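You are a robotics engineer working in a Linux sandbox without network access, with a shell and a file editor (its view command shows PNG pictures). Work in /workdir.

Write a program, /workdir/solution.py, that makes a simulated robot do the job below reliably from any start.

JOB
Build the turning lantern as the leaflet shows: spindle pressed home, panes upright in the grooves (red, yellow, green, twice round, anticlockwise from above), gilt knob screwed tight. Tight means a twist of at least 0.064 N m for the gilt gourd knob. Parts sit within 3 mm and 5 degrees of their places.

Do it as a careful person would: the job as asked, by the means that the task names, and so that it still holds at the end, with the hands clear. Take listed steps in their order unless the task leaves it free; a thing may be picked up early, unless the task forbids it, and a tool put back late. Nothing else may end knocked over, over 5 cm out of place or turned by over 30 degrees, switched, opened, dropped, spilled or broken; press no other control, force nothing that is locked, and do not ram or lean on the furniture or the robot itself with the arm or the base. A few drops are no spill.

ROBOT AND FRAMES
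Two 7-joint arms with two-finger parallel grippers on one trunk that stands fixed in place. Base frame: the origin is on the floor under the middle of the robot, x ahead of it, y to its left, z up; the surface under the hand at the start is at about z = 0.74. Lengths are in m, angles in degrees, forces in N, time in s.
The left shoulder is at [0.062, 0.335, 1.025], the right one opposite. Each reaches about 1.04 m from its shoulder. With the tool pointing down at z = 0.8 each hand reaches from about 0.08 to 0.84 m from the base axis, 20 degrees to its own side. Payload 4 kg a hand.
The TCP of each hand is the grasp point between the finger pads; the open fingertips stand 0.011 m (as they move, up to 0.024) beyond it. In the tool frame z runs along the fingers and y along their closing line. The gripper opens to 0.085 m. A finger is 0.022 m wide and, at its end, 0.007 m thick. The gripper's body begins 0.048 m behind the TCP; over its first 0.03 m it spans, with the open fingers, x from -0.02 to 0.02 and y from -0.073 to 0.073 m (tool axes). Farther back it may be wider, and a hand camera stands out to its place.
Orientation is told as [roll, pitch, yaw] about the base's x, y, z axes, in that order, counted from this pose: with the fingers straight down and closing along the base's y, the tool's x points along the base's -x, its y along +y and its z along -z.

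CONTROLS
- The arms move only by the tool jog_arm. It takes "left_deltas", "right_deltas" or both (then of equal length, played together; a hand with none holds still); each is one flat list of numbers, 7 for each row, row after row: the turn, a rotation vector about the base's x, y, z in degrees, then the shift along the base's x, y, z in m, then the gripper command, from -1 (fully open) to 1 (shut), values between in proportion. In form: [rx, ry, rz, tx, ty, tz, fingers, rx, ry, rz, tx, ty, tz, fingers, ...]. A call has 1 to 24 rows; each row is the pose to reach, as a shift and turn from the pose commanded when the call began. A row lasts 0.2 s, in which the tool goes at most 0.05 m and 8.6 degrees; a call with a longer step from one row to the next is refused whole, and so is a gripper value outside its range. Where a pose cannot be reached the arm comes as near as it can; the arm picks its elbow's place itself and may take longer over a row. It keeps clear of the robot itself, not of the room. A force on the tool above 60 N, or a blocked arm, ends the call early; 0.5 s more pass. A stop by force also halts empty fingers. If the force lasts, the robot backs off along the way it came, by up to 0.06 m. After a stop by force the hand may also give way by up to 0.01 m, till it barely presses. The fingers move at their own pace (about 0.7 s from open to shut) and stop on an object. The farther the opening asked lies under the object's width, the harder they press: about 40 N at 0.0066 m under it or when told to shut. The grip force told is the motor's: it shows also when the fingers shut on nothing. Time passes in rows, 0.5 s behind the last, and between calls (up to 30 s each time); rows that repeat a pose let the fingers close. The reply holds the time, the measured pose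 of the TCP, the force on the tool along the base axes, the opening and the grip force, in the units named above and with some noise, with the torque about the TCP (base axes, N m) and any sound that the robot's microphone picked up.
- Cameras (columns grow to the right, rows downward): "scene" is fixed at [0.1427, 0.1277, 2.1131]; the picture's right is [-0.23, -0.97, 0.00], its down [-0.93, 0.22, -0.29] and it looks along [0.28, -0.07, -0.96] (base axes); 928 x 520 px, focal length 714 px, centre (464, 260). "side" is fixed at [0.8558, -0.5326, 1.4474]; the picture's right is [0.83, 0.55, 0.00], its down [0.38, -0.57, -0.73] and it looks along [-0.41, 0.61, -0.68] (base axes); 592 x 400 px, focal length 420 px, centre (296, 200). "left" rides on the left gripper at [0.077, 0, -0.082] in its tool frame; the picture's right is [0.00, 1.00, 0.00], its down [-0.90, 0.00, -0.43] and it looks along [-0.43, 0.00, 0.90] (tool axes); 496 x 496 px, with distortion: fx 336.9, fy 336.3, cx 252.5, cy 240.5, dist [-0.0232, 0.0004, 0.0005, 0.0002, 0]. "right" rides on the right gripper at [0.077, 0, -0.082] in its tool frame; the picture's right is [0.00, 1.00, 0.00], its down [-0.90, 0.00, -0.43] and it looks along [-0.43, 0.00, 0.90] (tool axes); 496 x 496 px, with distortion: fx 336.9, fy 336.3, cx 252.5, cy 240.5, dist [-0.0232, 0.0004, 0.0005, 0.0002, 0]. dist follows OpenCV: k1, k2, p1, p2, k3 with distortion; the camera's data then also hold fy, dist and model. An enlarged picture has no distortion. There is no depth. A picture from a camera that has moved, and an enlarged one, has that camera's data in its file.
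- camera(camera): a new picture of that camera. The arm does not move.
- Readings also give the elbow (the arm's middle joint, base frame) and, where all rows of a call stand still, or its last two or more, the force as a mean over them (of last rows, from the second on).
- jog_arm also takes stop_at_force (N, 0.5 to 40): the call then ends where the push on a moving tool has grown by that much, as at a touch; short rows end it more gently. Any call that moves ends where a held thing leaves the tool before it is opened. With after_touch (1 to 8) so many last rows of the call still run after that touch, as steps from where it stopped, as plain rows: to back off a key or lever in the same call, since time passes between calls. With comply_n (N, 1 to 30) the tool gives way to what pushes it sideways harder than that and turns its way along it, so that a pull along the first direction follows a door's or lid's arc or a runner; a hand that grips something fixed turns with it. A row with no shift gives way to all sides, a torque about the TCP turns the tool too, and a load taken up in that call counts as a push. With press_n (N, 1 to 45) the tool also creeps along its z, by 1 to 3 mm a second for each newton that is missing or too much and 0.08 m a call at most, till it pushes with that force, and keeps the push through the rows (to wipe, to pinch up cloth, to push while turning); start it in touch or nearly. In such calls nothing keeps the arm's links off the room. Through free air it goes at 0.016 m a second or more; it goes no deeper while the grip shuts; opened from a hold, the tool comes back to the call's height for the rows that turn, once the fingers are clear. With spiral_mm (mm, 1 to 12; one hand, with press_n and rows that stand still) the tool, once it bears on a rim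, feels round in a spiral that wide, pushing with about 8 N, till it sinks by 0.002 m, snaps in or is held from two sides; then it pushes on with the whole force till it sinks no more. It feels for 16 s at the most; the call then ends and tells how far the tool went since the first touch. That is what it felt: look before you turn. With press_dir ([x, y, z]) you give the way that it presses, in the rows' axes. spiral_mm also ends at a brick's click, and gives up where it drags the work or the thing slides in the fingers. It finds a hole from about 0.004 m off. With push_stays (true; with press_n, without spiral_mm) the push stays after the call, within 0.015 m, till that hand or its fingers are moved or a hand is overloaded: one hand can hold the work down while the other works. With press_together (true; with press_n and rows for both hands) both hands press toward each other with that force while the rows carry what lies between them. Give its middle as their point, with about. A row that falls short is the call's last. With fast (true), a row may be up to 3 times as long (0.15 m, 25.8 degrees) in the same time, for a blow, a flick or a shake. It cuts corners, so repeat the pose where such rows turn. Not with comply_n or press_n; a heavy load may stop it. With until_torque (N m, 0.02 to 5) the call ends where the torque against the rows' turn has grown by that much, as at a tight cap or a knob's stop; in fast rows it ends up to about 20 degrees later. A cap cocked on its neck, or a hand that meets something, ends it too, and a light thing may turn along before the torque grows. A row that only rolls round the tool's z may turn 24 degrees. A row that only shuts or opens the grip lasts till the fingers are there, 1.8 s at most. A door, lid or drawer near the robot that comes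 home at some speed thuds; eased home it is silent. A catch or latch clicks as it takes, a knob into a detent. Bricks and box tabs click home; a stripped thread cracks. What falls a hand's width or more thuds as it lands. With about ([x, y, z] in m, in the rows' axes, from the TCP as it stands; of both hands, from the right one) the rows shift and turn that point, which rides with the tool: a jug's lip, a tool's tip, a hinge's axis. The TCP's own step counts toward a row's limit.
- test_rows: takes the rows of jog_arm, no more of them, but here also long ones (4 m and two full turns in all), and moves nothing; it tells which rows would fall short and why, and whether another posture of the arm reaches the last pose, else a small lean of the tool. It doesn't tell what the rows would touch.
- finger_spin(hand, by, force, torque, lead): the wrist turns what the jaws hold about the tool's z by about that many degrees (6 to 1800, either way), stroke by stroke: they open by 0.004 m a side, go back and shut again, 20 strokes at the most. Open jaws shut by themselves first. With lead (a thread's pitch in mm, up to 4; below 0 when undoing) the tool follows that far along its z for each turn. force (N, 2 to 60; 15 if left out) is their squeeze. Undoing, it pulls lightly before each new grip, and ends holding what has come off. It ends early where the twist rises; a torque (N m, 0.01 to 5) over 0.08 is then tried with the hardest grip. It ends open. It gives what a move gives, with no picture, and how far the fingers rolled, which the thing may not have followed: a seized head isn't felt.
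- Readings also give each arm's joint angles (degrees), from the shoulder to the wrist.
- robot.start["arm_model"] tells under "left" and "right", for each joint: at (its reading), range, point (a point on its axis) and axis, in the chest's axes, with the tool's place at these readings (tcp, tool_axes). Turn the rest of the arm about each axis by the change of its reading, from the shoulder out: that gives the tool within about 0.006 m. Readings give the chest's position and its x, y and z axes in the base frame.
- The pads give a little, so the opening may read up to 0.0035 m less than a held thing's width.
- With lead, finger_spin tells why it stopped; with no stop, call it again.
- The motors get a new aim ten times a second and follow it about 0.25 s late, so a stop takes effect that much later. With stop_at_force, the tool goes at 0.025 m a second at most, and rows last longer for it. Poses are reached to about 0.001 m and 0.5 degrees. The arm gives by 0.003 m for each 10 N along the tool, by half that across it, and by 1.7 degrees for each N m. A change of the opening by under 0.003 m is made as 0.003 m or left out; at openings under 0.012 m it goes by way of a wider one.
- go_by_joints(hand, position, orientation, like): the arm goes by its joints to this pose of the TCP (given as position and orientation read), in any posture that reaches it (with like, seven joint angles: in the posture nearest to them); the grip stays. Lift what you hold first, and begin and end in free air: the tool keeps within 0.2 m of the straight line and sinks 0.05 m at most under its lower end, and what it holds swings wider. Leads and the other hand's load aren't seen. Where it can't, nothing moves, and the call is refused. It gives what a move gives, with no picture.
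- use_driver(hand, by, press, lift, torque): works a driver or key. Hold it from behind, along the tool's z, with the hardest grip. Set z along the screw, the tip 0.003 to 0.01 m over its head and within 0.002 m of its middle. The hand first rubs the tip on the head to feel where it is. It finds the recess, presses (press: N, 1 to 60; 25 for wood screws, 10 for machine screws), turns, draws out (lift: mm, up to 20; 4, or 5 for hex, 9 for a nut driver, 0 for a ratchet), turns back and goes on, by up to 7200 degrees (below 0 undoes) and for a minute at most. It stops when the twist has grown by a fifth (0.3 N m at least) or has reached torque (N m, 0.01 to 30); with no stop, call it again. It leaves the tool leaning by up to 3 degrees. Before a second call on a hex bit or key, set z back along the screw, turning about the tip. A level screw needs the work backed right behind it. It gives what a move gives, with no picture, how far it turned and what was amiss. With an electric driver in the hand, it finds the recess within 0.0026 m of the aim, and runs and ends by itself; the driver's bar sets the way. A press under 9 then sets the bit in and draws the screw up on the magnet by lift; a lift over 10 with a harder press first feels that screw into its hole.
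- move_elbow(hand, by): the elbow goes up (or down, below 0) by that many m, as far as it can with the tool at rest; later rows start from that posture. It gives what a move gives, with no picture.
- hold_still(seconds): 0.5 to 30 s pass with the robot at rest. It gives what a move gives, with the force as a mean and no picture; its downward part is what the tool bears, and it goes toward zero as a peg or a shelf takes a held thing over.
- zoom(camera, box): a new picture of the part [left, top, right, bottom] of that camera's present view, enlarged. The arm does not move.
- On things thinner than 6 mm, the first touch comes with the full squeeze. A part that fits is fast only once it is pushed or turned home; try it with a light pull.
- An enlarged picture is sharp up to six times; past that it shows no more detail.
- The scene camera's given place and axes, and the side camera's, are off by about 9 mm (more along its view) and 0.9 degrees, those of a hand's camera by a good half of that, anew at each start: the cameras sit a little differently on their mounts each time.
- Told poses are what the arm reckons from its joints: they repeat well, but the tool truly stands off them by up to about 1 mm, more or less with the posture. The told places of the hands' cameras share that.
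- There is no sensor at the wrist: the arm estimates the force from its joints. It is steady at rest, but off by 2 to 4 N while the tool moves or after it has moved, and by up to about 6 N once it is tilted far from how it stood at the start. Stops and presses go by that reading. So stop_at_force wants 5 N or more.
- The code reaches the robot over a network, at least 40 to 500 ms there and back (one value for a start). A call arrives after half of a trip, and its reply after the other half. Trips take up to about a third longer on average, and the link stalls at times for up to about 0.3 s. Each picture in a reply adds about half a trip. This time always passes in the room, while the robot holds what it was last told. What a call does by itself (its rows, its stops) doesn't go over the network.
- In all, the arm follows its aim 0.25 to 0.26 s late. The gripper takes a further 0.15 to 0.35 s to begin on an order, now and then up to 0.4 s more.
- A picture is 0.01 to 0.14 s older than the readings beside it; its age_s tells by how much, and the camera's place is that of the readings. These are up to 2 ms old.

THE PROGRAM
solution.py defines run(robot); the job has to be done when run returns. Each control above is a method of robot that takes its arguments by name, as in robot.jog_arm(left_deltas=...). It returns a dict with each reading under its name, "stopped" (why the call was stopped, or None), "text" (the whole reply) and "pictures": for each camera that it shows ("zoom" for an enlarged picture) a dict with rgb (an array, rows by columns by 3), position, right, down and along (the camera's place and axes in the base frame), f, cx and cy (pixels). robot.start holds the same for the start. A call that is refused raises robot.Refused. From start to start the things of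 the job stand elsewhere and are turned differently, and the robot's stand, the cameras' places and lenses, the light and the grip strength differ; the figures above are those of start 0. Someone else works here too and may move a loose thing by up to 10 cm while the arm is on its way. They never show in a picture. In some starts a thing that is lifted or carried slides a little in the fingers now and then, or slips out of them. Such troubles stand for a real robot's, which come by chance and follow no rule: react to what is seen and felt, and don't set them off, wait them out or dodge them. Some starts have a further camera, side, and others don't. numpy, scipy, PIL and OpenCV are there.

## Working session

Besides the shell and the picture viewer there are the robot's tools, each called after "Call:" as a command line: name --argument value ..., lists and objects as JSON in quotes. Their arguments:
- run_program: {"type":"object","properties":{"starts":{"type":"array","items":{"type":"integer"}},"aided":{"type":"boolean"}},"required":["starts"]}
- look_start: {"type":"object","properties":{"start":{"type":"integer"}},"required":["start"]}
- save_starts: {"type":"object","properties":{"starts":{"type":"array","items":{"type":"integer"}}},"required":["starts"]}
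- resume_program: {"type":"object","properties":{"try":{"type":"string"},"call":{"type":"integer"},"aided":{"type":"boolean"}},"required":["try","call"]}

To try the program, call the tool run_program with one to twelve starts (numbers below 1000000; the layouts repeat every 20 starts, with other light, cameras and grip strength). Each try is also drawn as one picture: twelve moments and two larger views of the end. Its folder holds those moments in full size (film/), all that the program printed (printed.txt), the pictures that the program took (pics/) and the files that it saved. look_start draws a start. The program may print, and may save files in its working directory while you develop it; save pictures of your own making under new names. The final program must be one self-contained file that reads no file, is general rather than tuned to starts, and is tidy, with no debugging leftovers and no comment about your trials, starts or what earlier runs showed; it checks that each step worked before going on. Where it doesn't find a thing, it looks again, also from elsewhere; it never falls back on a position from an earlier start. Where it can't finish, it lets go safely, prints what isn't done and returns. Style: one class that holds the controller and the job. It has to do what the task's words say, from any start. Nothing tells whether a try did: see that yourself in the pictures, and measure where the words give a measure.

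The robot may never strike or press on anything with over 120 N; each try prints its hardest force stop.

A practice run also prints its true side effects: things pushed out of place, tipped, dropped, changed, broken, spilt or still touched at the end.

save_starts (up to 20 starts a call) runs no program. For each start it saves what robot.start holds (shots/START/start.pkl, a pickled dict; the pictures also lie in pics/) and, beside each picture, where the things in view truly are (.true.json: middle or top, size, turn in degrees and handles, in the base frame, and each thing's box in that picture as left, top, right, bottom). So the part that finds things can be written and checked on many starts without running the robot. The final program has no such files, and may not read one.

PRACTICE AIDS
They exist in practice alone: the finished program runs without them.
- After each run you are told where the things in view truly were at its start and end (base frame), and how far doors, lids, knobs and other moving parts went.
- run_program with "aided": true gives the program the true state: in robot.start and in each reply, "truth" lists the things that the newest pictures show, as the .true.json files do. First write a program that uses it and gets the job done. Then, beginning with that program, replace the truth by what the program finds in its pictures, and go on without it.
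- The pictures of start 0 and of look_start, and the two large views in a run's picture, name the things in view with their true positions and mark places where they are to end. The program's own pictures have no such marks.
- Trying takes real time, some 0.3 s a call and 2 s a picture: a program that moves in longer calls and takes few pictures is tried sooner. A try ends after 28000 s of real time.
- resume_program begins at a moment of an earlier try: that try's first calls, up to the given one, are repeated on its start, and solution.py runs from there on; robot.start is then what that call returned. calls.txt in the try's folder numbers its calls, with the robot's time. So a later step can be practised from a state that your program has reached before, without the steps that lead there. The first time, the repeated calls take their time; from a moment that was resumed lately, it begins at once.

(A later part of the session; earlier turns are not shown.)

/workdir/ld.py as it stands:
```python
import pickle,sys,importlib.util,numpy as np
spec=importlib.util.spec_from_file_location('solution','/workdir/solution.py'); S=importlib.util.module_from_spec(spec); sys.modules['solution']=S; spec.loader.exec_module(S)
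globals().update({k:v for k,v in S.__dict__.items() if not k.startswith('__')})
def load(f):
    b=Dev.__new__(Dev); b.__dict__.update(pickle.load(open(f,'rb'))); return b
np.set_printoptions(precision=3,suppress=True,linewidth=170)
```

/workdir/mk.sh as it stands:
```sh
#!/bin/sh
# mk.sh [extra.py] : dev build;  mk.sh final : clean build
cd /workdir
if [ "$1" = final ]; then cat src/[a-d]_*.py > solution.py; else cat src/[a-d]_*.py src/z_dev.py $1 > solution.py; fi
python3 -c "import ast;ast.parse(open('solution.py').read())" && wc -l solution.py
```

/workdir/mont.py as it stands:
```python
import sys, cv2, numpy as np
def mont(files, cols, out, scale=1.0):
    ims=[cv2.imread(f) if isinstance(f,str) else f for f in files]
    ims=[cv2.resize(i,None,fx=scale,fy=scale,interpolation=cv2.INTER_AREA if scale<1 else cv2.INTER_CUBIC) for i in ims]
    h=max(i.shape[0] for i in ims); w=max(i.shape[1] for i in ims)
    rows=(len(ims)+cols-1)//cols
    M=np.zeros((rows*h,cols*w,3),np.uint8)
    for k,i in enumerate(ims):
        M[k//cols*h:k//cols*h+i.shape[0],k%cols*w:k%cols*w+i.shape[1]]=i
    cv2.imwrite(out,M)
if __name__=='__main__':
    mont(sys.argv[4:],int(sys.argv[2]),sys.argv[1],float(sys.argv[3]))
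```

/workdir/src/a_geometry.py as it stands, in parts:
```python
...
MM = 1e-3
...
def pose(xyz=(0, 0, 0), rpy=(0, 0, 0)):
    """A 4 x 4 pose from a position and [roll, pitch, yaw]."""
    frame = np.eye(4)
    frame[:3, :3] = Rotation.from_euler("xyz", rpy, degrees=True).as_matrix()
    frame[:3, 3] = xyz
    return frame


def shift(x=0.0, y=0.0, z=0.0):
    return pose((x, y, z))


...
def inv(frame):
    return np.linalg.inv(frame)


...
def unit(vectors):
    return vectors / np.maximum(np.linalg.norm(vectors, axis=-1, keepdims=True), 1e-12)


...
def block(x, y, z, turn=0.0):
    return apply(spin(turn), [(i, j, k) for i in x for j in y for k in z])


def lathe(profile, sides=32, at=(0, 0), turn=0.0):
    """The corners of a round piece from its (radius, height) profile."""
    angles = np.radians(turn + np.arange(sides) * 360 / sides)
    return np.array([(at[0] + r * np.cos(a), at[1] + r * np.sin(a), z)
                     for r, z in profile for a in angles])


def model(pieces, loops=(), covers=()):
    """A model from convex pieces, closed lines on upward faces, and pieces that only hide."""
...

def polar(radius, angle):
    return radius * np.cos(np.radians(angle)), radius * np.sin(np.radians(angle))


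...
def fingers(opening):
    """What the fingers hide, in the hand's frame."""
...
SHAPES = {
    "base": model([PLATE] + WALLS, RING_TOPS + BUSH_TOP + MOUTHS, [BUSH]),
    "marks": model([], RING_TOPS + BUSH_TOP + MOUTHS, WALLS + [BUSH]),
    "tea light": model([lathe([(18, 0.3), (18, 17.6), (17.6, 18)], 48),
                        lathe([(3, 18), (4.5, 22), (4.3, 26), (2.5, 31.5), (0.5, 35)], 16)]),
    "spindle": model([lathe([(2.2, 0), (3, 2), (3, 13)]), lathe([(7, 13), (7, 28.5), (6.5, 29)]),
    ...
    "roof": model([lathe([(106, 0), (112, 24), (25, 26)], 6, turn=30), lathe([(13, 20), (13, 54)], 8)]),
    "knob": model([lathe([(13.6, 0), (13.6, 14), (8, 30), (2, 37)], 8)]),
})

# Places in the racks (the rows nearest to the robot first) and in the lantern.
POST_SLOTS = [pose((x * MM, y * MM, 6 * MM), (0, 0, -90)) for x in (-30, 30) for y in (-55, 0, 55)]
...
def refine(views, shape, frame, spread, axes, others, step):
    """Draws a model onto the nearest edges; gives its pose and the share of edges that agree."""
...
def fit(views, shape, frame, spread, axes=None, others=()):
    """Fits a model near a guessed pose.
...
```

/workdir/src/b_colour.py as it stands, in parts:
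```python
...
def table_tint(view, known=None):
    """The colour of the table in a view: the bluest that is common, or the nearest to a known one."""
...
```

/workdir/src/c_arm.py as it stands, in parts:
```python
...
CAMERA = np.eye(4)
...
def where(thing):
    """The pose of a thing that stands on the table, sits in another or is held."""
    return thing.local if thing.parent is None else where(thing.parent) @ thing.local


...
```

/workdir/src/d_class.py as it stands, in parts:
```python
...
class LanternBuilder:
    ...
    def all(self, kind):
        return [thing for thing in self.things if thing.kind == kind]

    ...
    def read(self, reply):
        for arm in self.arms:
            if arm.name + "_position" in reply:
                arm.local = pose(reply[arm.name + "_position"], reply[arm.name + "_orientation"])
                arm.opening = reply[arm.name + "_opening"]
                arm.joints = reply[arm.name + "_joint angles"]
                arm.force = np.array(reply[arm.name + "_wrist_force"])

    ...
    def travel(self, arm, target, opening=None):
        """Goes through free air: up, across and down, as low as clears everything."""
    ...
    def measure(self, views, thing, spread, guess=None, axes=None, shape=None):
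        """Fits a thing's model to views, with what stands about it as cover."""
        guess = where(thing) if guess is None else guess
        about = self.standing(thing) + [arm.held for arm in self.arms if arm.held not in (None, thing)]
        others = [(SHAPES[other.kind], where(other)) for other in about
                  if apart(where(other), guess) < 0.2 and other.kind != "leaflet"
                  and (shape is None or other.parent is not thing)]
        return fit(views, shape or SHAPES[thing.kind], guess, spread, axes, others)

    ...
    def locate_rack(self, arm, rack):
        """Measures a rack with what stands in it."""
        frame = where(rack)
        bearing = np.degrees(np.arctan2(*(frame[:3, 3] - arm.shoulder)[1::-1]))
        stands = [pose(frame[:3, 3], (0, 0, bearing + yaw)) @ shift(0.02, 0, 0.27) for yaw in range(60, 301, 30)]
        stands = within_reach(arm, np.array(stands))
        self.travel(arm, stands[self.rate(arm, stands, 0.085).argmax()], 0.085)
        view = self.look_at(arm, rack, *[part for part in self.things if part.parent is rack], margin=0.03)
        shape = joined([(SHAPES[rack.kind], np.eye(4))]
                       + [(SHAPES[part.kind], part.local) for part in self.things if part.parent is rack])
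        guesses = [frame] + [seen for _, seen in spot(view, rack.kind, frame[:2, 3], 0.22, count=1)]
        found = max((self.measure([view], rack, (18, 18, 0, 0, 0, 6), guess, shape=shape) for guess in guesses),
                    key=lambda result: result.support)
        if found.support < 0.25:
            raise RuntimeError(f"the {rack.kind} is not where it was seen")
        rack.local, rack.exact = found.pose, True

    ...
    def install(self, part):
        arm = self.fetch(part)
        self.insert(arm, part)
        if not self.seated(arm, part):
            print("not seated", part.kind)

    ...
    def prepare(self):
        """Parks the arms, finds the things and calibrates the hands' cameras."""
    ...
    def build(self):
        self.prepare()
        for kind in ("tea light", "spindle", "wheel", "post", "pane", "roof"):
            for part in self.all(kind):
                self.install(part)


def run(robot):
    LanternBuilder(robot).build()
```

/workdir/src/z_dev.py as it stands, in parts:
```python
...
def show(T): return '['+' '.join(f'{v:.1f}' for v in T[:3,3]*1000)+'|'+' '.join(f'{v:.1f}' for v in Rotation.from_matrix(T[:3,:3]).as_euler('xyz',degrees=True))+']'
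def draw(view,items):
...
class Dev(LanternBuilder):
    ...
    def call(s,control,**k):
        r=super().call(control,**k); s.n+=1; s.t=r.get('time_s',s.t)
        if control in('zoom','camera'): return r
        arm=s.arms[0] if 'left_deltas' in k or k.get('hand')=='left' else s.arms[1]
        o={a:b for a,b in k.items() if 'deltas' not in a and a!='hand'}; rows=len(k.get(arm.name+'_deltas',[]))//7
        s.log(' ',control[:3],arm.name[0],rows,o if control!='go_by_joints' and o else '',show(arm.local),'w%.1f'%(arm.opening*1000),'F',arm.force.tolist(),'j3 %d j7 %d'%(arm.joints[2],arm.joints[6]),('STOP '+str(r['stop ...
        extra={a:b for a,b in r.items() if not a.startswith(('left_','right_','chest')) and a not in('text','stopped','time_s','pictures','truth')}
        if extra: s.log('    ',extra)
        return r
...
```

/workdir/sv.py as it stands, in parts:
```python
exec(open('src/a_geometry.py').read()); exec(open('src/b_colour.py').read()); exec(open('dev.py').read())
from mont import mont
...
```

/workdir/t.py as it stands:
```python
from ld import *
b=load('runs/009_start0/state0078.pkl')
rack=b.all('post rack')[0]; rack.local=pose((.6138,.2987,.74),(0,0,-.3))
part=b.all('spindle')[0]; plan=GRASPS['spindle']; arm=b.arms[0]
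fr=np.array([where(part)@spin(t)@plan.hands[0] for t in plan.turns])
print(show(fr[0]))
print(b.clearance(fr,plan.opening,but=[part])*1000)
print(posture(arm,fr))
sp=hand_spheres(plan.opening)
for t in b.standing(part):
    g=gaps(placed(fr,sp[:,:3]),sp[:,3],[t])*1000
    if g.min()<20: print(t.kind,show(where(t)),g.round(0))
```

View /workdir/v/m.jpg

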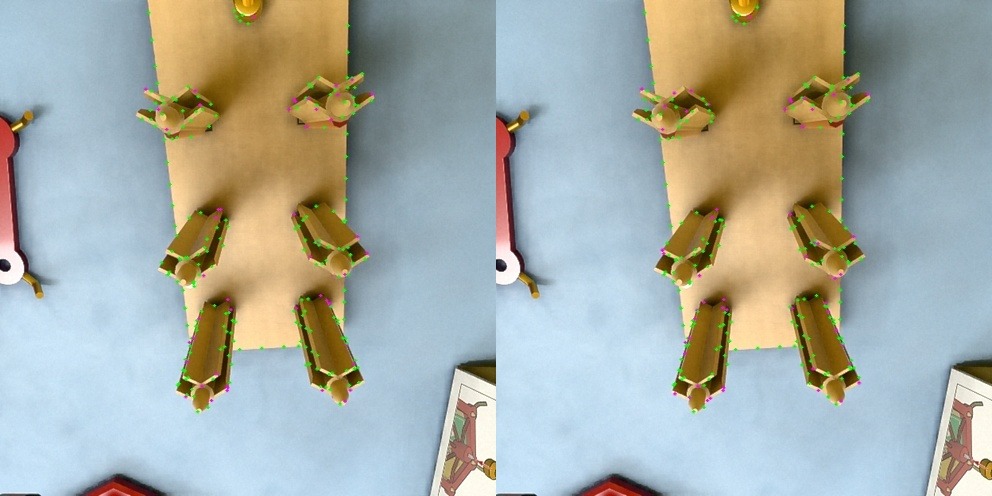

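```bash
cd /workdir && python3 - <<'E'
import re
p='src/a_geometry.py'; s=open(p).read()
s=s.replace('''def polar(radius, angle):''','''def bevelled(shape):
    """The model with more planes at its edges and corners, so that they tell distances well."""
    ways = unit(block(*[(-1, 0, 1)] * 3)[np.arange(27) != 13])
    planes = [np.vstack([planes, np.column_stack([ways, -(corners @ ways.T).max(0)])])
              for planes, corners in zip(shape.planes, shape.corners)]
    return Record(planes=planes, corners=shape.corners)


def polar(radius, angle):''')
s=s.replace('''    "knob": model([lathe([(13.6, 0), (13.6, 14), (8, 30), (2, 37)], 8)]),
})
''','''    "knob": model([lathe([(13.6, 0), (13.6, 14), (8, 30), (2, 37)], 8)]),
})
BULKS = {kind: bevelled(shape) for kind, shape in BULKS.items()}
''')
open(p,'w').write(s)
p='src/d_class.py'; s=open(p).read()
s=s.replace("shift(0.02, 0, 0.27) for yaw","shift(-0.03, 0, 0.27) for yaw")
s=s.replace("[arm.held for arm in self.arms if arm.held not in (None, thing)]","[arm.held for arm in self.arms if arm.held and arm.held is not thing]")
open(p,'w').write(s)
E
cat > res.sh <<'E'
#!/bin/sh
# res.sh RUN CALL 'python body using b' : dev build that resumes from a saved state
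cd /workdir
python3 - "$1" "$2" "${3:-b.build_rest()}" <<'P'
import sys,base64,zlib,glob
run,call,body=sys.argv[1:4]
d=glob.glob(f'runs/{run}*')[0]
blob=base64.b85encode(zlib.compress(open(f'{d}/state{int(call):04d}.pkl','rb').read())).decode()
open('x_res.py','w').write(f'''
def DEV_MAIN(b):
    import base64,zlib
    robot=b.robot; b.__dict__.update(pickle.loads(zlib.decompress(base64.b85decode({blob!r})))); b.robot=robot
'''+''.join('    '+l+'\n' for l in body.split('\n')))
P
./mk.sh x_res.py
E
chmod +x res.sh; python3 - <<'E'
p='/workdir/src/d_class.py'; s=open(p).read()
s=s.replace('''        self.prepare()
        for kind in ("tea light", "spindle", "wheel", "post", "pane", "roof"):
            for part in self.all(kind):
                self.install(part)
''','''        self.prepare()
        self.build_rest()

    def build_rest(self):
        for kind in ("tea light", "spindle", "wheel", "post", "pane", "roof"):
            for part in self.all(kind):
                if part.seat is None:
                    self.install(part)
''')
open(p,'w').write(s)
E
./res.sh 009 78; python3 t.py | head -4; sed -n 76,82p runs/009_start0/calls.txt | cut -c1-150
```

```text
1318 solution.py
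[614.3 403.7 805.8|0.0 0.0 -0.3]
[ -2.    -15.717 -24.899 -16.477  -6.914  -0.477   2.991  -0.477  -6.914 -16.477 -24.899 -15.717  -2.    -15.717 -24.899 -16.477  -5.5     7.283   8.168   7.283  -5.5
 -16.477 -24.899 -15.717]
(array([0.564, 0.564, 0.564, 0.564, 0.564, 0.564, 0.564, 0.564, 0.564, 0.564, 0.564, 0.564, 0.564, 0.564, 0.564, 0.564, 0.564, 0.564, 0.564, 0.564, 0.564, 0.564, 0.564,
76 171.8 s jog_arm
77 173.5 s jog_arm
78 173.7 s zoom
79 177.9 s jog_arm
80 180.0 s jog_arm
81 180.2 s zoom
```

Call:
resume_program --try "009_start0" --call 78

```text
start 0: the program ran to its end; ended at 268 s after 49 calls; force stops 0; side effects: lantern wheel is still touched; picture: runs/010_start0/film.png
truly, at the start (base frame, m): lantern base middle [0.482, 0.007, 0.758], turned -93.0 degrees; battery tea light middle [0.292, -0.008, 0.757], turned -157.0 degrees; battery tea light middle [0.408, 0.17, 0.757], turned 96.0 degrees; battery tea light middle [0.311, 0.118, 0.757], turned 123.0 degrees; paper carp wheel middle [0.397, -0.214, 0.768], turned 144.0 degrees; grooved lantern post middle [0.584, 0.356, 0.818], turned -90.0 degrees; grooved lantern post middle [0.583, 0.301, 0.818], turned -90.0 degrees; grooved lantern post middle [0.583, 0.246, 0.818], turned -90.0 degrees; grooved lantern post middle [0.644, 0.356, 0.818], turned -90.0 degrees; grooved lantern post middle [0.643, 0.301, 0.818], turned -90.0 degrees; grooved lantern post middle [0.643, 0.246, 0.818], turned -90.0 degrees; red lantern pane middle [0.52, -0.246, 0.798], turned -68.0 degrees; yellow lantern pane middle [0.556, -0.335, 0.798], turned -68.0 degrees; green lantern pane middle [0.571, -0.225, 0.798], turned -68.0 degrees; red lantern pane middle [0.607, -0.314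, 0.798], turned -68.0 degrees; yellow lantern pane middle [0.622, -0.205, 0.798], turned -68.0 degrees
truly, at the end (base frame, m): lantern base middle [0.482, 0.011, 0.758], turned -93.0 degrees; battery tea light middle [0.468, 0.038, 0.772], turned 170.0 degrees; battery tea light middle [0.465, -0.014, 0.772], turned 96.0 degrees; battery tea light middle [0.512, 0.01, 0.772], turned 45.0 degrees; paper carp wheel middle [0.482, 0.01, 0.892], turned 157.0 degrees; grooved lantern post middle [0.584, 0.356, 0.818], turned -90.0 degrees; grooved lantern post middle [0.583, 0.301, 0.818], turned -90.0 degrees; grooved lantern post middle [0.583, 0.246, 0.818], turned -90.0 degrees; grooved lantern post middle [0.644, 0.356, 0.818], turned -90.0 degrees; grooved lantern post middle [0.643, 0.301, 0.818], turned -90.0 degrees; grooved lantern post middle [0.643, 0.246, 0.818], turned -90.0 degrees; red lantern pane middle [0.52, -0.246, 0.798], turned -68.0 degrees; yellow lantern pane middle [0.556, -0.335, 0.798], turned -68.0 degrees; green lantern pane middle [0.571, -0.225, 0.798], turned -68.0 degrees; red lantern pane middle [0.607, -0.314, 0.798], turned -68.0 degrees; yellow lantern pane middle [0.622, -0.205, 0.798], turned -68.0 degrees
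```

```bash
cd /workdir && python3 - <<'E'
p='src/z_dev.py'; s=open(p).read()
s=s.replace("""not a.startswith(('left_','right_','chest'))""","""not a.startswith(('left','right','chest'))""")
open(p,'w').write(s)
E
grep -v "joints allow" runs/010_start0/printed.txt | cut -c1-200
```

```text
  78  173.5 INSTALL spindle
  79  177.3   jog r 14  [460.0 -400.1 1100.2|-0.3 0.1 89.7] w85.1 F [-1.0, -1.1, -0.3] j3 -9 j7 -82 
  80  179.5   jog l 7  [612.5 324.9 1009.5|-0.4 0.0 -94.1] w85.1 F [-0.1, 0.1, -0.5] j3 -17 j7 -93 
  81  179.5   fit#34 post rack [613.8 298.9 740.0|0.0 0.0 -0.2] step [3.7, 4.0, 0.0, 0.0, 0.0, 1.8] sup 0.74 n500 t0.6
  81  179.5   fit#35 post rack [613.8 298.9 740.0|0.0 0.0 -0.2] step [-1.1, -1.1, 0.0, 0.0, 0.0, 1.8] sup 0.74 n500 t0.4
  82  183.7   jog l 8  [613.2 403.9 877.4|0.3 0.1 -90.2] w25.6 F [0.5, 0.2, -0.8] j3 -16 j7 -91 
  83  183.7   fit#36 spindle [614.0 403.1 752.0|-0.2 -0.1 -0.2] step [-0.2, -0.8, 0.0, -0.2, -0.1, 0.0] sup 0.84 n500 t0.5
  84  185.6   jog l 2  [614.7 403.4 871.3|-0.2 0.2 -90.2] w25.6 F [0.9, -0.2, -0.7] j3 -16 j7 -91 
  85  189.3   jog l 15 {'stop_at_force': 9} [614.3 402.8 805.5|-0.1 -0.2 -90.3] w25.6 F [1.6, -0.1, 0.2] j3 -14 j7 -91 
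  86  191.0   jog l 2  [614.4 403.1 806.4|0.0 -0.1 -90.3] w5.9 F [1.2, -0.3, 2.1] j3 -14 j7 -91 
  87  192.7   jog l 5  [613.6 402.6 829.6|0.0 -0.2 -90.3] w5.9 F [1.1, -0.6, -1.7] j3 -14 j7 -91 
  88  198.0   jog l 22  [482.7 7.4 840.8|0.1 -0.1 -122.9] w5.9 F [0.8, -0.4, -0.5] j3 -24 j7 -110 
  89  198.0   fit#37 base [482.6 6.7 740.0|0.0 0.0 117.0] step [0.0, 0.2, -0.0, 0.0, -0.0, 0.1] sup 0.80 n500 t0.4
  90  198.0   fit#38 spindle HELD [-0.2 -0.1 -54.3|0.5 -0.0 90.0] step [0.2, -0.1, -0.5, 0.0, 0.5, 0.0] sup 0.77 n203 t0.4
  91  200.6   jog l 2  [482.9 6.4 829.8|0.1 -0.1 -122.9] w5.9 F [1.5, 0.4, -0.4] j3 -24 j7 -110 
  92  203.7   jog l 12 {'stop_at_force': 7} [482.4 6.6 812.1|0.1 -0.2 -122.9] w5.9 F [0.5, -0.3, -0.3] j3 -23 j7 -110 
  93  206.8   jog l 12 {'press_n': 45} [482.2 5.9 809.9|0.3 0.1 -123.0] w5.9 F [-11.6, 9.8, 45.5] j3 -22 j7 -110 
  94  209.1   jog l 2  [482.3 7.3 809.9|0.1 0.1 -122.9] w18.0 F [0.7, -0.3, -0.6] j3 -22 j7 -110 
  95  210.8   jog l 5  [483.0 7.1 829.1|-0.1 -0.6 -123.4] w18.0 F [0.4, -0.3, -1.7] j3 -23 j7 -108 
  96  210.8   fit#39 spindle [482.4 7.1 755.5|0.1 -0.1 -33.0] step [-0.3, 0.2, -1.5, 0.1, -0.1, 0.0] sup 0.82 n474 t0.5
  96  210.8 SEATED spindle 0
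  96  210.8 INSTALL wheel
  97  215.0   jog l 13  [459.3 400.0 1100.4|0.1 0.3 -89.9] w84.8 F [0.8, 0.6, -1.1] j3 -12 j7 -83 
  98  217.7   jog r 10  [396.6 -212.0 832.7|0.3 0.4 119.8] w38.0 F [-0.8, -1.3, -0.3] j3 -17 j7 -94 
  99  217.7   fit#40 wheel [397.4 -213.4 740.0|0.0 0.0 0.0] step [-1.6, 4.1, 0.0, 0.0, 0.0, 0.0] sup 0.60 n500 t0.4
 100  219.5   jog r 2  [397.9 -213.3 827.4|-0.1 0.0 120.4] w38.0 F [-1.0, -0.9, 0.5] j3 -17 j7 -93 
 101  221.4   jog r 6 {'stop_at_force': 9} [396.6 -213.3 803.3|0.0 0.0 119.8] w38.0 F [0.9, -1.5, 0.2] j3 -15 j7 -95 
 102  223.1   jog r 2  [397.2 -213.4 803.8|0.0 0.0 119.8] w19.6 F [0.9, -1.2, 0.0] j3 -15 j7 -95 
 103  224.8   jog r 5  [397.3 -213.3 828.0|0.0 0.0 119.8] w19.6 F [0.8, -1.4, -0.3] j3 -16 j7 -93 
 104  228.4   jog r 14  [482.9 5.7 925.9|-0.1 -0.4 132.1] w19.6 F [0.4, -0.1, -0.3] j3 -23 j7 -97 
 105  228.4   fit#41 base [481.0 11.3 740.0|0.0 0.0 117.0] step [4.8, -0.7, -0.0, 0.0, 0.0, 0.0] sup 0.71 n500 t0.4
 106  228.4   fit#42 wheel HELD [1.5 -0.5 -64.9|-0.2 0.1 -120.0] step [1.7, -0.7, -0.8, 0.2, 0.2, 0.0] sup 0.66 n1000 t0.5
 107  231.5   jog r 4  [481.0 10.4 885.4|-0.2 0.1 132.1] w19.6 F [0.2, -1.0, -0.1] j3 -22 j7 -99 
 108  235.4   jog r 16 {'stop_at_force': 7} [481.1 11.2 863.6|-0.2 0.0 132.1] w19.6 F [-0.4, -0.9, 0.8] j3 -21 j7 -99 STOP stopped in row 16 (right hand): the force on the tool changed by as much as w
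 109  237.3   jog r 6  [481.4 10.7 927.0|-0.2 0.0 132.1] w19.6 F [-0.6, -1.2, -1.0] j3 -22 j7 -97 
 110  238.5   jog r 2  [481.3 10.1 927.2|-0.3 0.0 132.1] w19.6 F [-0.1, -1.1, -0.5] j3 -22 j7 -97 
 111  238.5   fit#43 base [481.3 11.6 740.0|0.0 0.0 117.0] step [0.1, -0.4, -0.0, 0.0, -0.0, -0.1] sup 0.73 n500 t0.5
 112  238.5   fit#44 wheel HELD [2.4 -0.6 -64.9|0.8 0.7 -120.0] step [-0.2, -0.0, -0.0, -0.0, -1.2, -0.0] sup 0.67 n1000 t0.5
 113  241.6   jog r 4  [481.7 10.0 885.5|-0.3 0.4 132.1] w19.6 F [0.1, -1.5, 0.8] j3 -20 j7 -98 
 114  245.6   jog r 16 {'stop_at_force': 7} [481.1 11.3 863.4|-0.4 0.7 132.2] w19.6 F [-1.0, -0.4, 1.3] j3 -21 j7 -100 STOP stopped in row 16 (right hand): the force on the tool changed by as much as 
 115  247.5   jog r 6  [481.6 10.9 927.4|-0.4 0.7 132.2] w19.6 F [0.5, -1.7, -1.0] j3 -21 j7 -98 
 116  248.6   jog r 2  [481.4 9.8 926.9|0.0 1.0 132.3] w19.6 F [1.3, -1.1, -1.2] j3 -21 j7 -98 
 117  248.6   fit#45 base [481.3 11.1 740.0|0.0 0.0 117.0] step [-0.5, 0.2, 0.0, -0.0, 0.0, 0.0] sup 0.76 n500 t0.5
 118  248.6   fit#46 wheel HELD [4.1 -0.6 -64.7|2.9 1.8 -119.9] step [-0.5, 0.0, 0.0, -0.0, -2.4, 0.0] sup 0.65 n1000 t0.5
 119  251.7   jog r 4  [480.2 10.7 885.1|-0.3 3.3 131.8] w19.6 F [0.3, -0.7, 0.0] j3 -19 j7 -101 
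 120  255.6   jog r 16 {'stop_at_force': 7} [480.4 12.0 863.5|-0.3 3.3 131.8] w19.6 F [-1.3, -0.2, 1.2] j3 -19 j7 -102 STOP stopped in row 16 (right hand): the force on the tool changed by as much as 
 121  257.5   jog r 6  [481.0 11.6 927.3|-0.3 3.3 131.8] w19.6 F [0.7, -0.9, -1.1] j3 -20 j7 -100 
 122  258.6   jog r 2  [480.6 10.4 926.7|-0.3 3.3 131.8] w19.6 F [1.5, -0.6, -1.5] j3 -20 j7 -100 
 123  258.6   fit#47 base [481.1 11.2 740.0|0.0 0.0 116.9] step [0.2, 0.2, -0.0, 0.0, 0.0, -0.1] sup 0.74 n500 t0.5
 124  258.6   fit#48 wheel HELD [5.2 -0.7 -64.6|4.2 2.4 -119.9] step [-0.3, 0.0, -0.0, -0.1, -1.4, 0.0] sup 0.66 n1000 t0.6
 125  261.8   jog r 4  [480.2 10.6 884.8|0.0 4.7 132.3] w19.6 F [1.8, -1.8, 0.0] j3 -18 j7 -102 
 126  265.6   jog r 16 {'stop_at_force': 7} [480.4 12.3 863.4|0.0 4.6 132.3] w19.6 F [-0.6, -0.2, 1.3] j3 -18 j7 -103 STOP stopped in row 15 (right hand): the force on the tool changed by as much as w
 127  267.5   jog r 6  [480.7 11.5 927.2|0.2 4.9 132.3] w19.6 F [1.2, -1.1, 0.1] j3 -19 j7 -101 
Traceback (most recent call last):
  File "solution.py", line 1309, in run
    DEV_MAIN(b)
    ~~~~~~~~^^^
  File "solution.py", line 1318, in DEV_MAIN
    b.build_rest()
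    ~~~~~~~~~~~~^^
  File "solution.py", line 1258, in build_rest
    self.install(part)
    ~~~~~~~~~~~~^^^^^^
  File "solution.py", line 1303, in install
    s.log('INSTALL',part.kind); s.save(); return super().install(part)
                                                 ~~~~~~~~~~~~~~~^^^^^^
  File "solution.py", line 1233, in install
    self.insert(arm, part)
    ~~~~~~~~~~~^^^^^^^^^^^
  File "solution.py", line 1188, in insert
    raise RuntimeError(f"the {part.kind} does not go in")
RuntimeError: the wheel does not go in
                                                                                                                                                                                                        
```

```bash
cd /workdir && cat > t.py <<'E'
from ld import *
b=load('runs/010_start0/state0096.pkl')
arm=b.arms[0]
print(show(arm.local), show(where(b.all('spindle')[0])), arm.held)
def follow(arm,frames,**k):
    for f in frames: print(show(f))
    arm.local=frames[-1]
b.follow=follow
b.travel(arm,arm.park,0.085)
E
python3 t.py; sed -n 90,100p runs/010_start0/calls.txt; ls runs/010_start0 runs/010_start0/film
```

```text
[483.0 7.1 829.1|-0.1 -0.6 -123.4] [482.4 7.1 757.0|0.1 -0.1 -33.0] None
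[480.9 42.8 853.7|-0.1 -0.5 -120.4]
[478.8 78.5 878.4|-0.1 -0.5 -117.3]
[476.7 114.3 903.0|-0.1 -0.4 -114.3]
[474.6 150.0 927.6|-0.1 -0.4 -111.3]
[472.5 185.7 952.2|-0.1 -0.3 -108.2]
[470.5 221.4 976.9|-0.1 -0.2 -105.2]
[468.4 257.1 1001.5|-0.1 -0.2 -102.1]
[466.3 292.8 1026.1|-0.1 -0.1 -99.1]
[464.2 328.6 1050.7|-0.1 -0.1 -96.1]
[462.1 364.3 1075.4|-0.0 -0.0 -93.0]
[460.0 400.0 1100.0|0.0 0.0 -90.0]
[460.0 400.0 1100.0|0.0 0.0 -90.0]
[460.0 400.0 1100.0|0.0 0.0 -90.0]
90 198.9 s zoom
91 200.6 s jog_arm
92 203.7 s jog_arm
93 206.8 s jog_arm
94 209.1 s jog_arm
95 210.8 s jog_arm
96 211.0 s zoom
97 215.0 s jog_arm
98 217.7 s jog_arm
99 217.9 s zoom
100 219.5 s jog_arm
runs/010_start0:
calls.txt
film
film.png
fit034a.jpg
fit035a.jpg
fit036a.jpg
fit037a.jpg
fit038a.jpg
fit038b.jpg
fit039a.jpg
fit040a.jpg
fit041a.jpg
fit042a.jpg
fit042b.jpg
fit043a.jpg
fit044a.jpg
fit044b.jpg
fit045a.jpg
fit046a.jpg
fit046b.jpg
fit047a.jpg
fit048a.jpg
fit048b.jpg
pics
printed.txt
solution.py
state0078.pkl
state0096.pkl

runs/010_start0/film:
00_0s.png
01_17s.png
02_49s.png
03_62s.png
04_87s.png
05_109s.png
06_134s.png
07_151s.png
08_179s.png
09_201s.png
10_242s.png
11_268s.png
```

```bash
cd /workdir && python3 mont.py v/m.jpg 3 0.9 runs/010_start0/fit038a.jpg runs/010_start0/fit039a.jpg runs/010_start0/fit040a.jpg runs/010_start0/fit042a.jpg runs/010_start0/fit042b.jpg runs/010_start0/fit048a.jpg
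```

```text
(no output)
```

View /workdir/v/m.jpg

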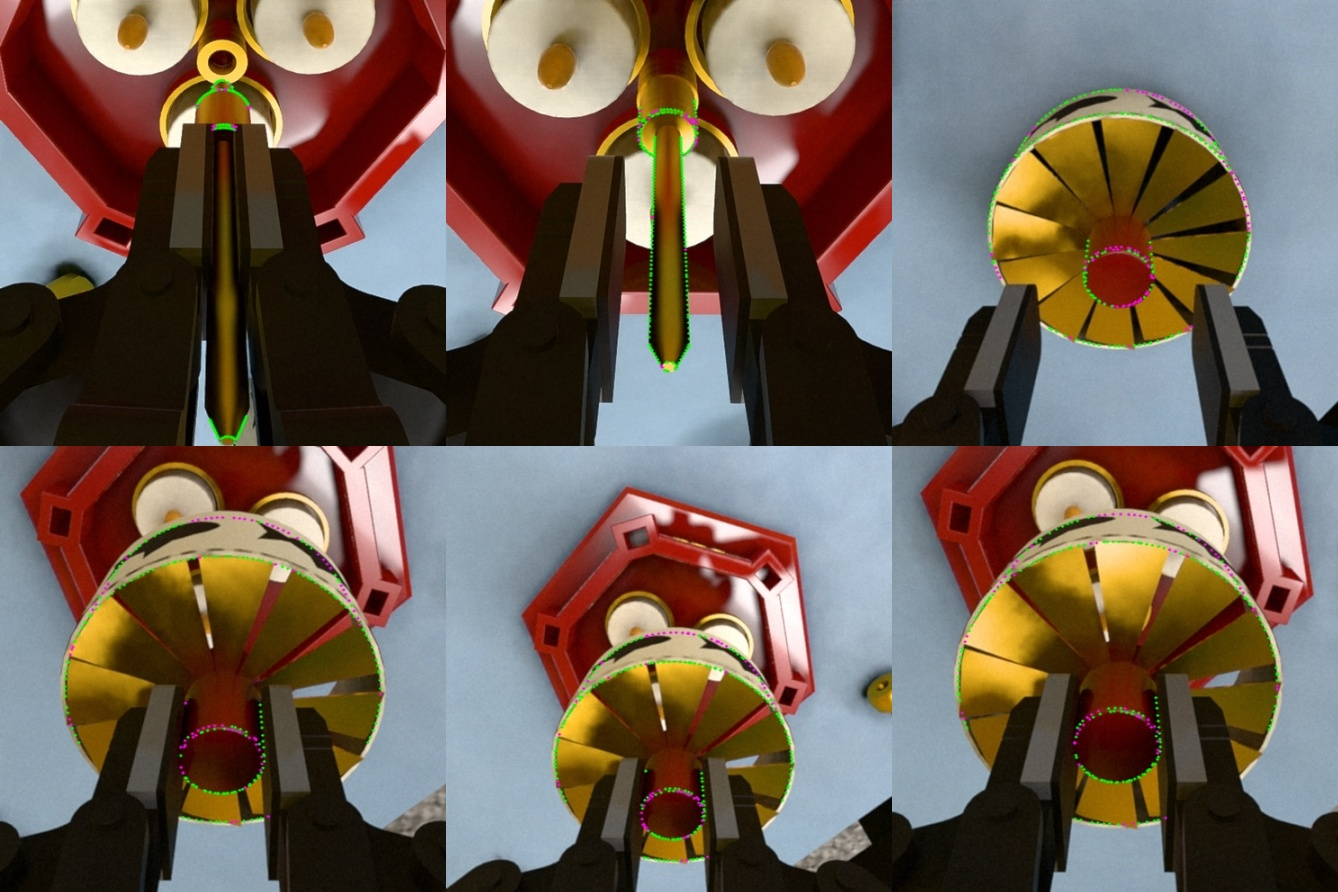

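```bash
cd /workdir && cat > x_p.py <<'E'
def DEV_MAIN(b):
    arm=b.arms[0]; arm.grip=1.0
    def j(rows,**k):
        r=b.call('jog_arm',left_deltas=rows,**k); print('   ',r['text'][:420].replace('\n',' | ')); return r
    j([0,0,0,0,0,0,1]*12,press_n=45)
    j([0,0,0,0,0,0,.58]*2)
    j([0,0,0,0,0,0,.58]*2)
    j([0,0,0,0,0,.003,.58]*2)
    j([0,0,0,0,0,.011,.58,0,0,0,0,0,.022,.58,0,0,0,0,0,.033,.58,0,0,0,0,0,.045,.58,0,0,0,0,0,.045,.58])
    j([0,0,0,0,0,0,.58]*2)
E
./mk.sh x_p.py
```

```text
1323 solution.py
```

Call:
resume_program --try "010_start0" --call 92

```text
start 0: the program ran to its end; ended at 214 s after 6 calls; force stops 0; side effects: none; picture: runs/011_start0/film.png
truly, at the start (base frame, m): lantern base middle [0.482, 0.007, 0.758], turned -93.0 degrees; battery tea light middle [0.292, -0.008, 0.757], turned -157.0 degrees; battery tea light middle [0.408, 0.17, 0.757], turned 96.0 degrees; battery tea light middle [0.311, 0.118, 0.757], turned 123.0 degrees; paper carp wheel middle [0.397, -0.214, 0.768], turned 144.0 degrees; grooved lantern post middle [0.584, 0.356, 0.818], turned -90.0 degrees; grooved lantern post middle [0.583, 0.301, 0.818], turned -90.0 degrees; grooved lantern post middle [0.583, 0.246, 0.818], turned -90.0 degrees; grooved lantern post middle [0.644, 0.356, 0.818], turned -90.0 degrees; grooved lantern post middle [0.643, 0.301, 0.818], turned -90.0 degrees; grooved lantern post middle [0.643, 0.246, 0.818], turned -90.0 degrees; red lantern pane middle [0.52, -0.246, 0.798], turned -68.0 degrees; yellow lantern pane middle [0.556, -0.335, 0.798], turned -68.0 degrees; green lantern pane middle [0.571, -0.225, 0.798], turned -68.0 degrees; red lantern pane middle [0.607, -0.314, 0.798],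 turned -68.0 degrees; yellow lantern pane middle [0.622, -0.205, 0.798], turned -68.0 degrees
truly, at the end (base frame, m): lantern base middle [0.483, 0.008, 0.758], turned -93.0 degrees; battery tea light middle [0.47, 0.034, 0.772], turned 169.0 degrees; battery tea light middle [0.467, -0.016, 0.772], turned 95.0 degrees; battery tea light middle [0.513, 0.006, 0.772], turned 45.0 degrees; paper carp wheel middle [0.397, -0.214, 0.768], turned 144.0 degrees; grooved lantern post middle [0.584, 0.356, 0.818], turned -90.0 degrees; grooved lantern post middle [0.583, 0.301, 0.818], turned -90.0 degrees; grooved lantern post middle [0.583, 0.246, 0.818], turned -90.0 degrees; grooved lantern post middle [0.644, 0.356, 0.818], turned -90.0 degrees; grooved lantern post middle [0.643, 0.301, 0.818], turned -90.0 degrees; grooved lantern post middle [0.643, 0.246, 0.818], turned -90.0 degrees; red lantern pane middle [0.52, -0.246, 0.798], turned -68.0 degrees; yellow lantern pane middle [0.556, -0.335, 0.798], turned -68.0 degrees; green lantern pane middle [0.571, -0.225, 0.798], turned -68.0 degrees; red lantern pane middle [0.607, -0.314, 0.798], turned -68.0 degrees; yellow lantern pane middle [0.622, -0.205, 0.798], turned -68.0 degrees
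```

```bash
cd /workdir && cut -c1-520 runs/011_start0/printed.txt
```

```text
   1  206.8   jog l 12 {'press_n': 45} [482.2 6.1 809.9|0.3 0.0 -123.0] w5.9 F [-10.8, 9.1, 43.7] j3 -22 j7 -110 
   1  206.8      {'heard': 'snap'}
    time_s: 206.8 | left_position: [0.4822, 0.0061, 0.8099] | left_orientation: [0.3, 0.0, -123.0] | left_wrist_force: [-10.8, 9.1, 43.7] | left_mean force: [-9.12, 7.66, 36.49] | left_ft_torque: [0.29, 0.55, 0.06] | left_opening: 0.0059 | left_gripper_force: 37.8 | left_joint angles: [24.3, 47.0, -22.6, 86.0, 21.3, 51.1, -110.9] | left_elbow: [0.341, 0.209, 1.314] | right_position: [0.459, -0.3998, 1.1004] | right_orientation: [-0.3, 0.1, 89
   2  208.9   jog l 2  [482.4 7.3 809.8|0.1 0.1 -122.9] w18.0 F [1.3, -0.8, -1.1] j3 -22 j7 -110 
    time_s: 208.9 | left_position: [0.4824, 0.0073, 0.8098] | left_orientation: [0.1, 0.1, -122.9] | left_wrist_force: [1.3, -0.8, -1.1] | left_mean force: [1.05, -0.7, -0.99] | left_ft_torque: [0.15, 0.26, -0.01] | left_opening: 0.018 | left_gripper_force: 0.1 | left_joint angles: [24.4, 46.8, -22.3, 86.0, 20.9, 51.2, -110.6] | left_elbow: [0.34, 0.2091, 1.3141] | right_position: [0.46, -0.3998, 1.0997] | right_orientation: [-0.3, 0.1, 89.7]
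   3  210.0   jog l 2  [482.4 7.3 809.9|0.1 0.1 -122.9] w18.0 F [1.2, -0.7, -1.1] j3 -22 j7 -110 
    time_s: 210.0 | left_position: [0.4824, 0.0073, 0.8099] | left_orientation: [0.1, 0.1, -122.9] | left_wrist_force: [1.2, -0.7, -1.1] | left_mean force: [1.15, -0.76, -1.09] | left_ft_torque: [0.15, 0.24, -0.01] | left_opening: 0.018 | left_gripper_force: 0.1 | left_joint angles: [24.4, 46.8, -22.3, 86.0, 20.9, 51.2, -110.6] | left_elbow: [0.34, 0.2091, 1.3141] | right_position: [0.46, -0.3998, 1.0997] | right_orientation: [-0.3, 0.1, 89.7
   4  211.1   jog l 2  [483.9 6.0 796.8|0.1 -0.1 -123.3] w18.4 F [-1.0, 2.5, 15.7] j3 -21 j7 -110 
    time_s: 211.1 | left_position: [0.4839, 0.006, 0.7968] | left_orientation: [0.1, -0.1, -123.3] | left_wrist_force: [-1.0, 2.5, 15.7] | left_ft_torque: [0.31, 0.37, 0.04] | left_opening: 0.0184 | left_gripper_force: 1.8 | left_joint angles: [24.7, 48.2, -21.8, 86.1, 21.1, 49.7, -110.3] | left_elbow: [0.3459, 0.2049, 1.3071] | right_position: [0.4596, -0.3998, 1.0999] | right_orientation: [-0.3, 0.1, 89.7] | right_wrist_force: [0.3, -0.7, 0
   5  212.8   jog l 5  [482.7 7.0 832.3|0.1 -0.4 -123.3] w18.0 F [1.3, 0.5, -1.6] j3 -22 j7 -108 
    time_s: 212.8 | left_position: [0.4827, 0.007, 0.8323] | left_orientation: [0.1, -0.4, -123.3] | left_wrist_force: [1.3, 0.5, -1.6] | left_ft_torque: [0.04, 0.37, 0.01] | left_opening: 0.018 | left_gripper_force: 0.0 | left_joint angles: [24.0, 44.9, -22.6, 85.0, 19.2, 53.9, -108.7] | left_elbow: [0.3321, 0.2149, 1.325] | right_position: [0.46, -0.3998, 1.0997] | right_orientation: [-0.3, 0.1, 89.7] | right_wrist_force: [0.2, -0.6, 0.1] | r
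   6  213.9   jog l 2  [482.5 7.0 832.0|0.1 -0.4 -123.3] w18.0 F [1.3, 0.7, -1.6] j3 -22 j7 -108 
    time_s: 213.9 | left_position: [0.4825, 0.007, 0.832] | left_orientation: [0.1, -0.4, -123.3] | left_wrist_force: [1.3, 0.7, -1.6] | left_mean force: [1.25, 0.56, -1.59] | left_ft_torque: [0.01, 0.36, 0.0] | left_opening: 0.018 | left_gripper_force: 0.1 | left_joint angles: [24.1, 44.9, -22.6, 85.0, 19.2, 53.9, -108.7] | left_elbow: [0.3321, 0.2149, 1.325] | right_position: [0.46, -0.3998, 1.0997] | right_orientation: [-0.3, 0.1, 89.7] | ri
                                                                                                                                                                                                                                                                                                                                                                                                                                                                                                                                        
```

```bash
cd /workdir && ls runs/010_start0/pics | tail -30 | tr '\n' ' '; python3 - <<'E'
import cv2,numpy as np
a=cv2.imread('runs/010_start0/fit042a.jpg')[50:290,40:460]; b=cv2.imread('runs/010_start0/fit040a.jpg')[80:320,40:460]
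cv2.imwrite('v/m.jpg',cv2.resize(np.vstack([a,b]),None,fx=2.4,fy=2.4,interpolation=cv2.INTER_CUBIC))
E
```

```text
098_zoom.json 098_zoom.png 102_zoom.json 102_zoom.png 104_zoom.json 104_zoom.png 111_zoom.json 111_zoom.png 112_zoom.json 112_zoom.png 119_zoom.json 119_zoom.png 123_zoom.json 123_zoom.png 130_zoom.json 130_zoom.png 131_zoom.json 131_zoom.png 136_zoom.json 136_zoom.png 137_zoom.json 137_zoom.png 143_zoom.json 143_zoom.png 144_zoom.json 144_zoom.png 150_zoom.json 150_zoom.png 151_zoom.json 151_zoom.png 
```

View /workdir/v/m.jpg

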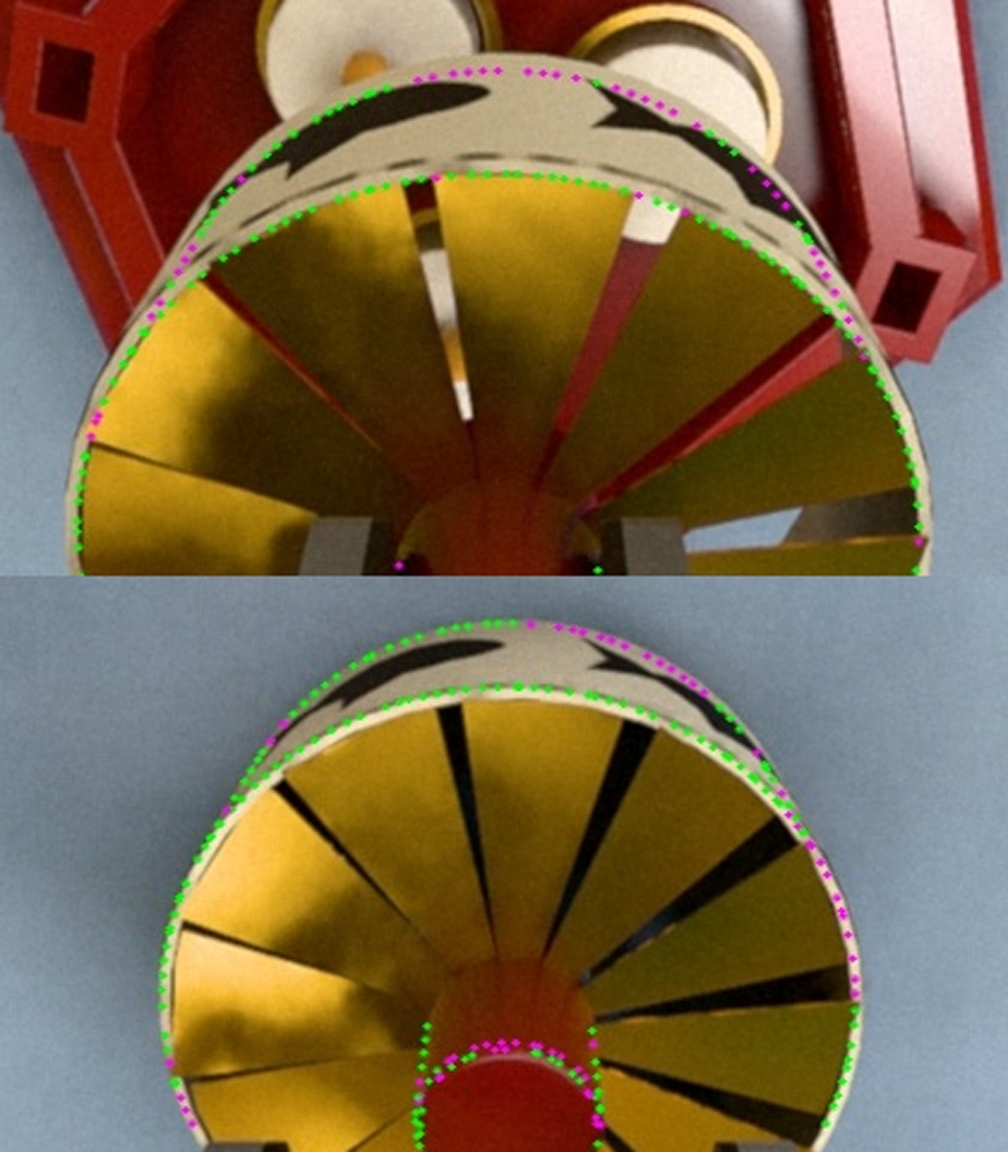

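```bash
cd /workdir && df -h . | tail -1; cat runs/010_start0/pics/123_zoom.json; cat >> ld.py <<'E'
import json,glob,cv2
def pv(run,name,arm,opening=0.04):
    d=glob.glob(f'runs/{run}*')[0]; j=json.load(open(f'{d}/pics/{name}_zoom.json'))
    fr=pose(j['position']); fr[:3,:3]=Rotation.from_matrix(np.transpose([j[k] for k in('right','down','along')])).as_matrix()
    hand=fr@inv(CAMERA)
    v=Record(rgb=cv2.imread(f'{d}/pics/{name}_zoom.png')[...,::-1].copy(),frame=hand@arm.mount,f=j['f'],hand=hand,cache={},centre=np.array([j['cx'],j['cy']]),covers=[(fingers(opening),hand)])
    v.tint=table_tint(v,arm.tint); return v
def fitrec(d,n):
    """the saved inputs of fit n of run folder d"""
    r=pickle.load(open(f'{d}/fit{n:03d}.pkl','rb'))
    for v in r.views:
        v.rgb=picsum(d)[v.rgb]; v.rgb=cv2.imread(v.rgb)[...,::-1].copy(); v.cache={}; v.covers=[(fingers(v.opening),v.hand)]
    r.others=[(SHAPES[k],p) for k,p in r.others]
    return r
_ps={}
def picsum(d):
    if d not in _ps: _ps[d]={int(cv2.imread(f).sum(dtype=np.int64)):f for f in glob.glob(f'{d}/pics/*zoom.png')}
    return _ps[d]
def tune(make,p,steps,cases,rounds=3):
    """coordinate search over model parameters; cases: (views,guess,spread,axes,others)"""
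    def score(p):
        sh=make(p); return np.mean([refine(v,sh,g,np.array(s,float)*(MM,MM,MM,1,1,1),g if a is None else a,o,np.zeros(6)).support for v,g,s,a,o in cases])
    best=score(p); print('start',round(best,3))
    for r in range(rounds):
        for k in steps:
            for d in (1,-1,2,-2):
                q=dict(p); q[k]=round(p[k]+d*steps[k]/2**r,3); sc=score(q)
                if sc>best+1e-3: best,p=sc,q
        print(round(best,3),p)
    return p
E
cat > t.py <<'E'
from ld import *
b=load('runs/010_start0/state0096.pkl'); arm=b.arms[1]
t=pv('010','123',arm,.038); h=[pv('010',n,arm,.0196) for n in('131','130')]
g0=pose((.3974,-.2134,.74)); 
cases=[([t],g0,(1,1,0,0,0,0),None,()),(h,h[0].hand@pose((0.0001,0,-.0638)),(.6,.4,.3,.3,.5,0),None,())]
def make(p): return model([lathe([(p['hr'],34),(p['hr'],p['hh'])]),lathe([(p['R'],0.3),(p['R'],p['H'])],64)],[lathe([(p['r'],p['H']+.05)],64)])
p=tune(make,dict(hr=9.8,hh=55.8,R=40,H=35,r=38.7),dict(hr=.3,hh=.6,R=.3,H=.6,r=.3),cases)
ims=[]
for v,g,s,a,o in cases:
    f=fit(v,make(p),g,(3,3,2*(s[2]>0),1*(s[2]>0),2*(s[2]>0),0)); print(show(f.pose),show(inv(v[0].hand)@f.pose),f.support); ims.append(draw(v[0],[(make(p),f.pose,())]))
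cv2.imwrite('v/m.jpg',cv2.resize(np.hstack(ims),None,fx=1.4,fy=1.4))
E
python3 t.py
```

```text
/dev/vda        252G  1.9G   80G   3% /
{"position": [0.4349, -0.278, 0.9147], "right": [-0.8682, -0.4961, 0.0065], "down": [-0.447, 0.7879, 0.4237], "along": [-0.2153, 0.3649, -0.9058], "f": 571.7, "cx": 260.1, "cy": 248.1, "age_s": 0.116}start 0.526
0.671 {'hr': 9.8, 'hh': 55.8, 'R': 40.3, 'H': 35.6, 'r': 39.0}
0.711 {'hr': 9.35, 'hh': 56.7, 'R': 40.3, 'H': 35.9, 'r': 39.0}
0.73 {'hr': 9.275, 'hh': 56.7, 'R': 40.225, 'H': 36.05, 'r': 39.0}
[397.1 -213.7 740.0|0.0 0.0 0.0] [-1.1 -0.3 -92.1|0.6 -0.1 -119.7] 0.7854377387361472
[483.2 6.2 862.4|0.1 0.0 132.0] [-0.5 -0.6 -63.2|0.1 0.4 0.0] 0.7208607632940212
```

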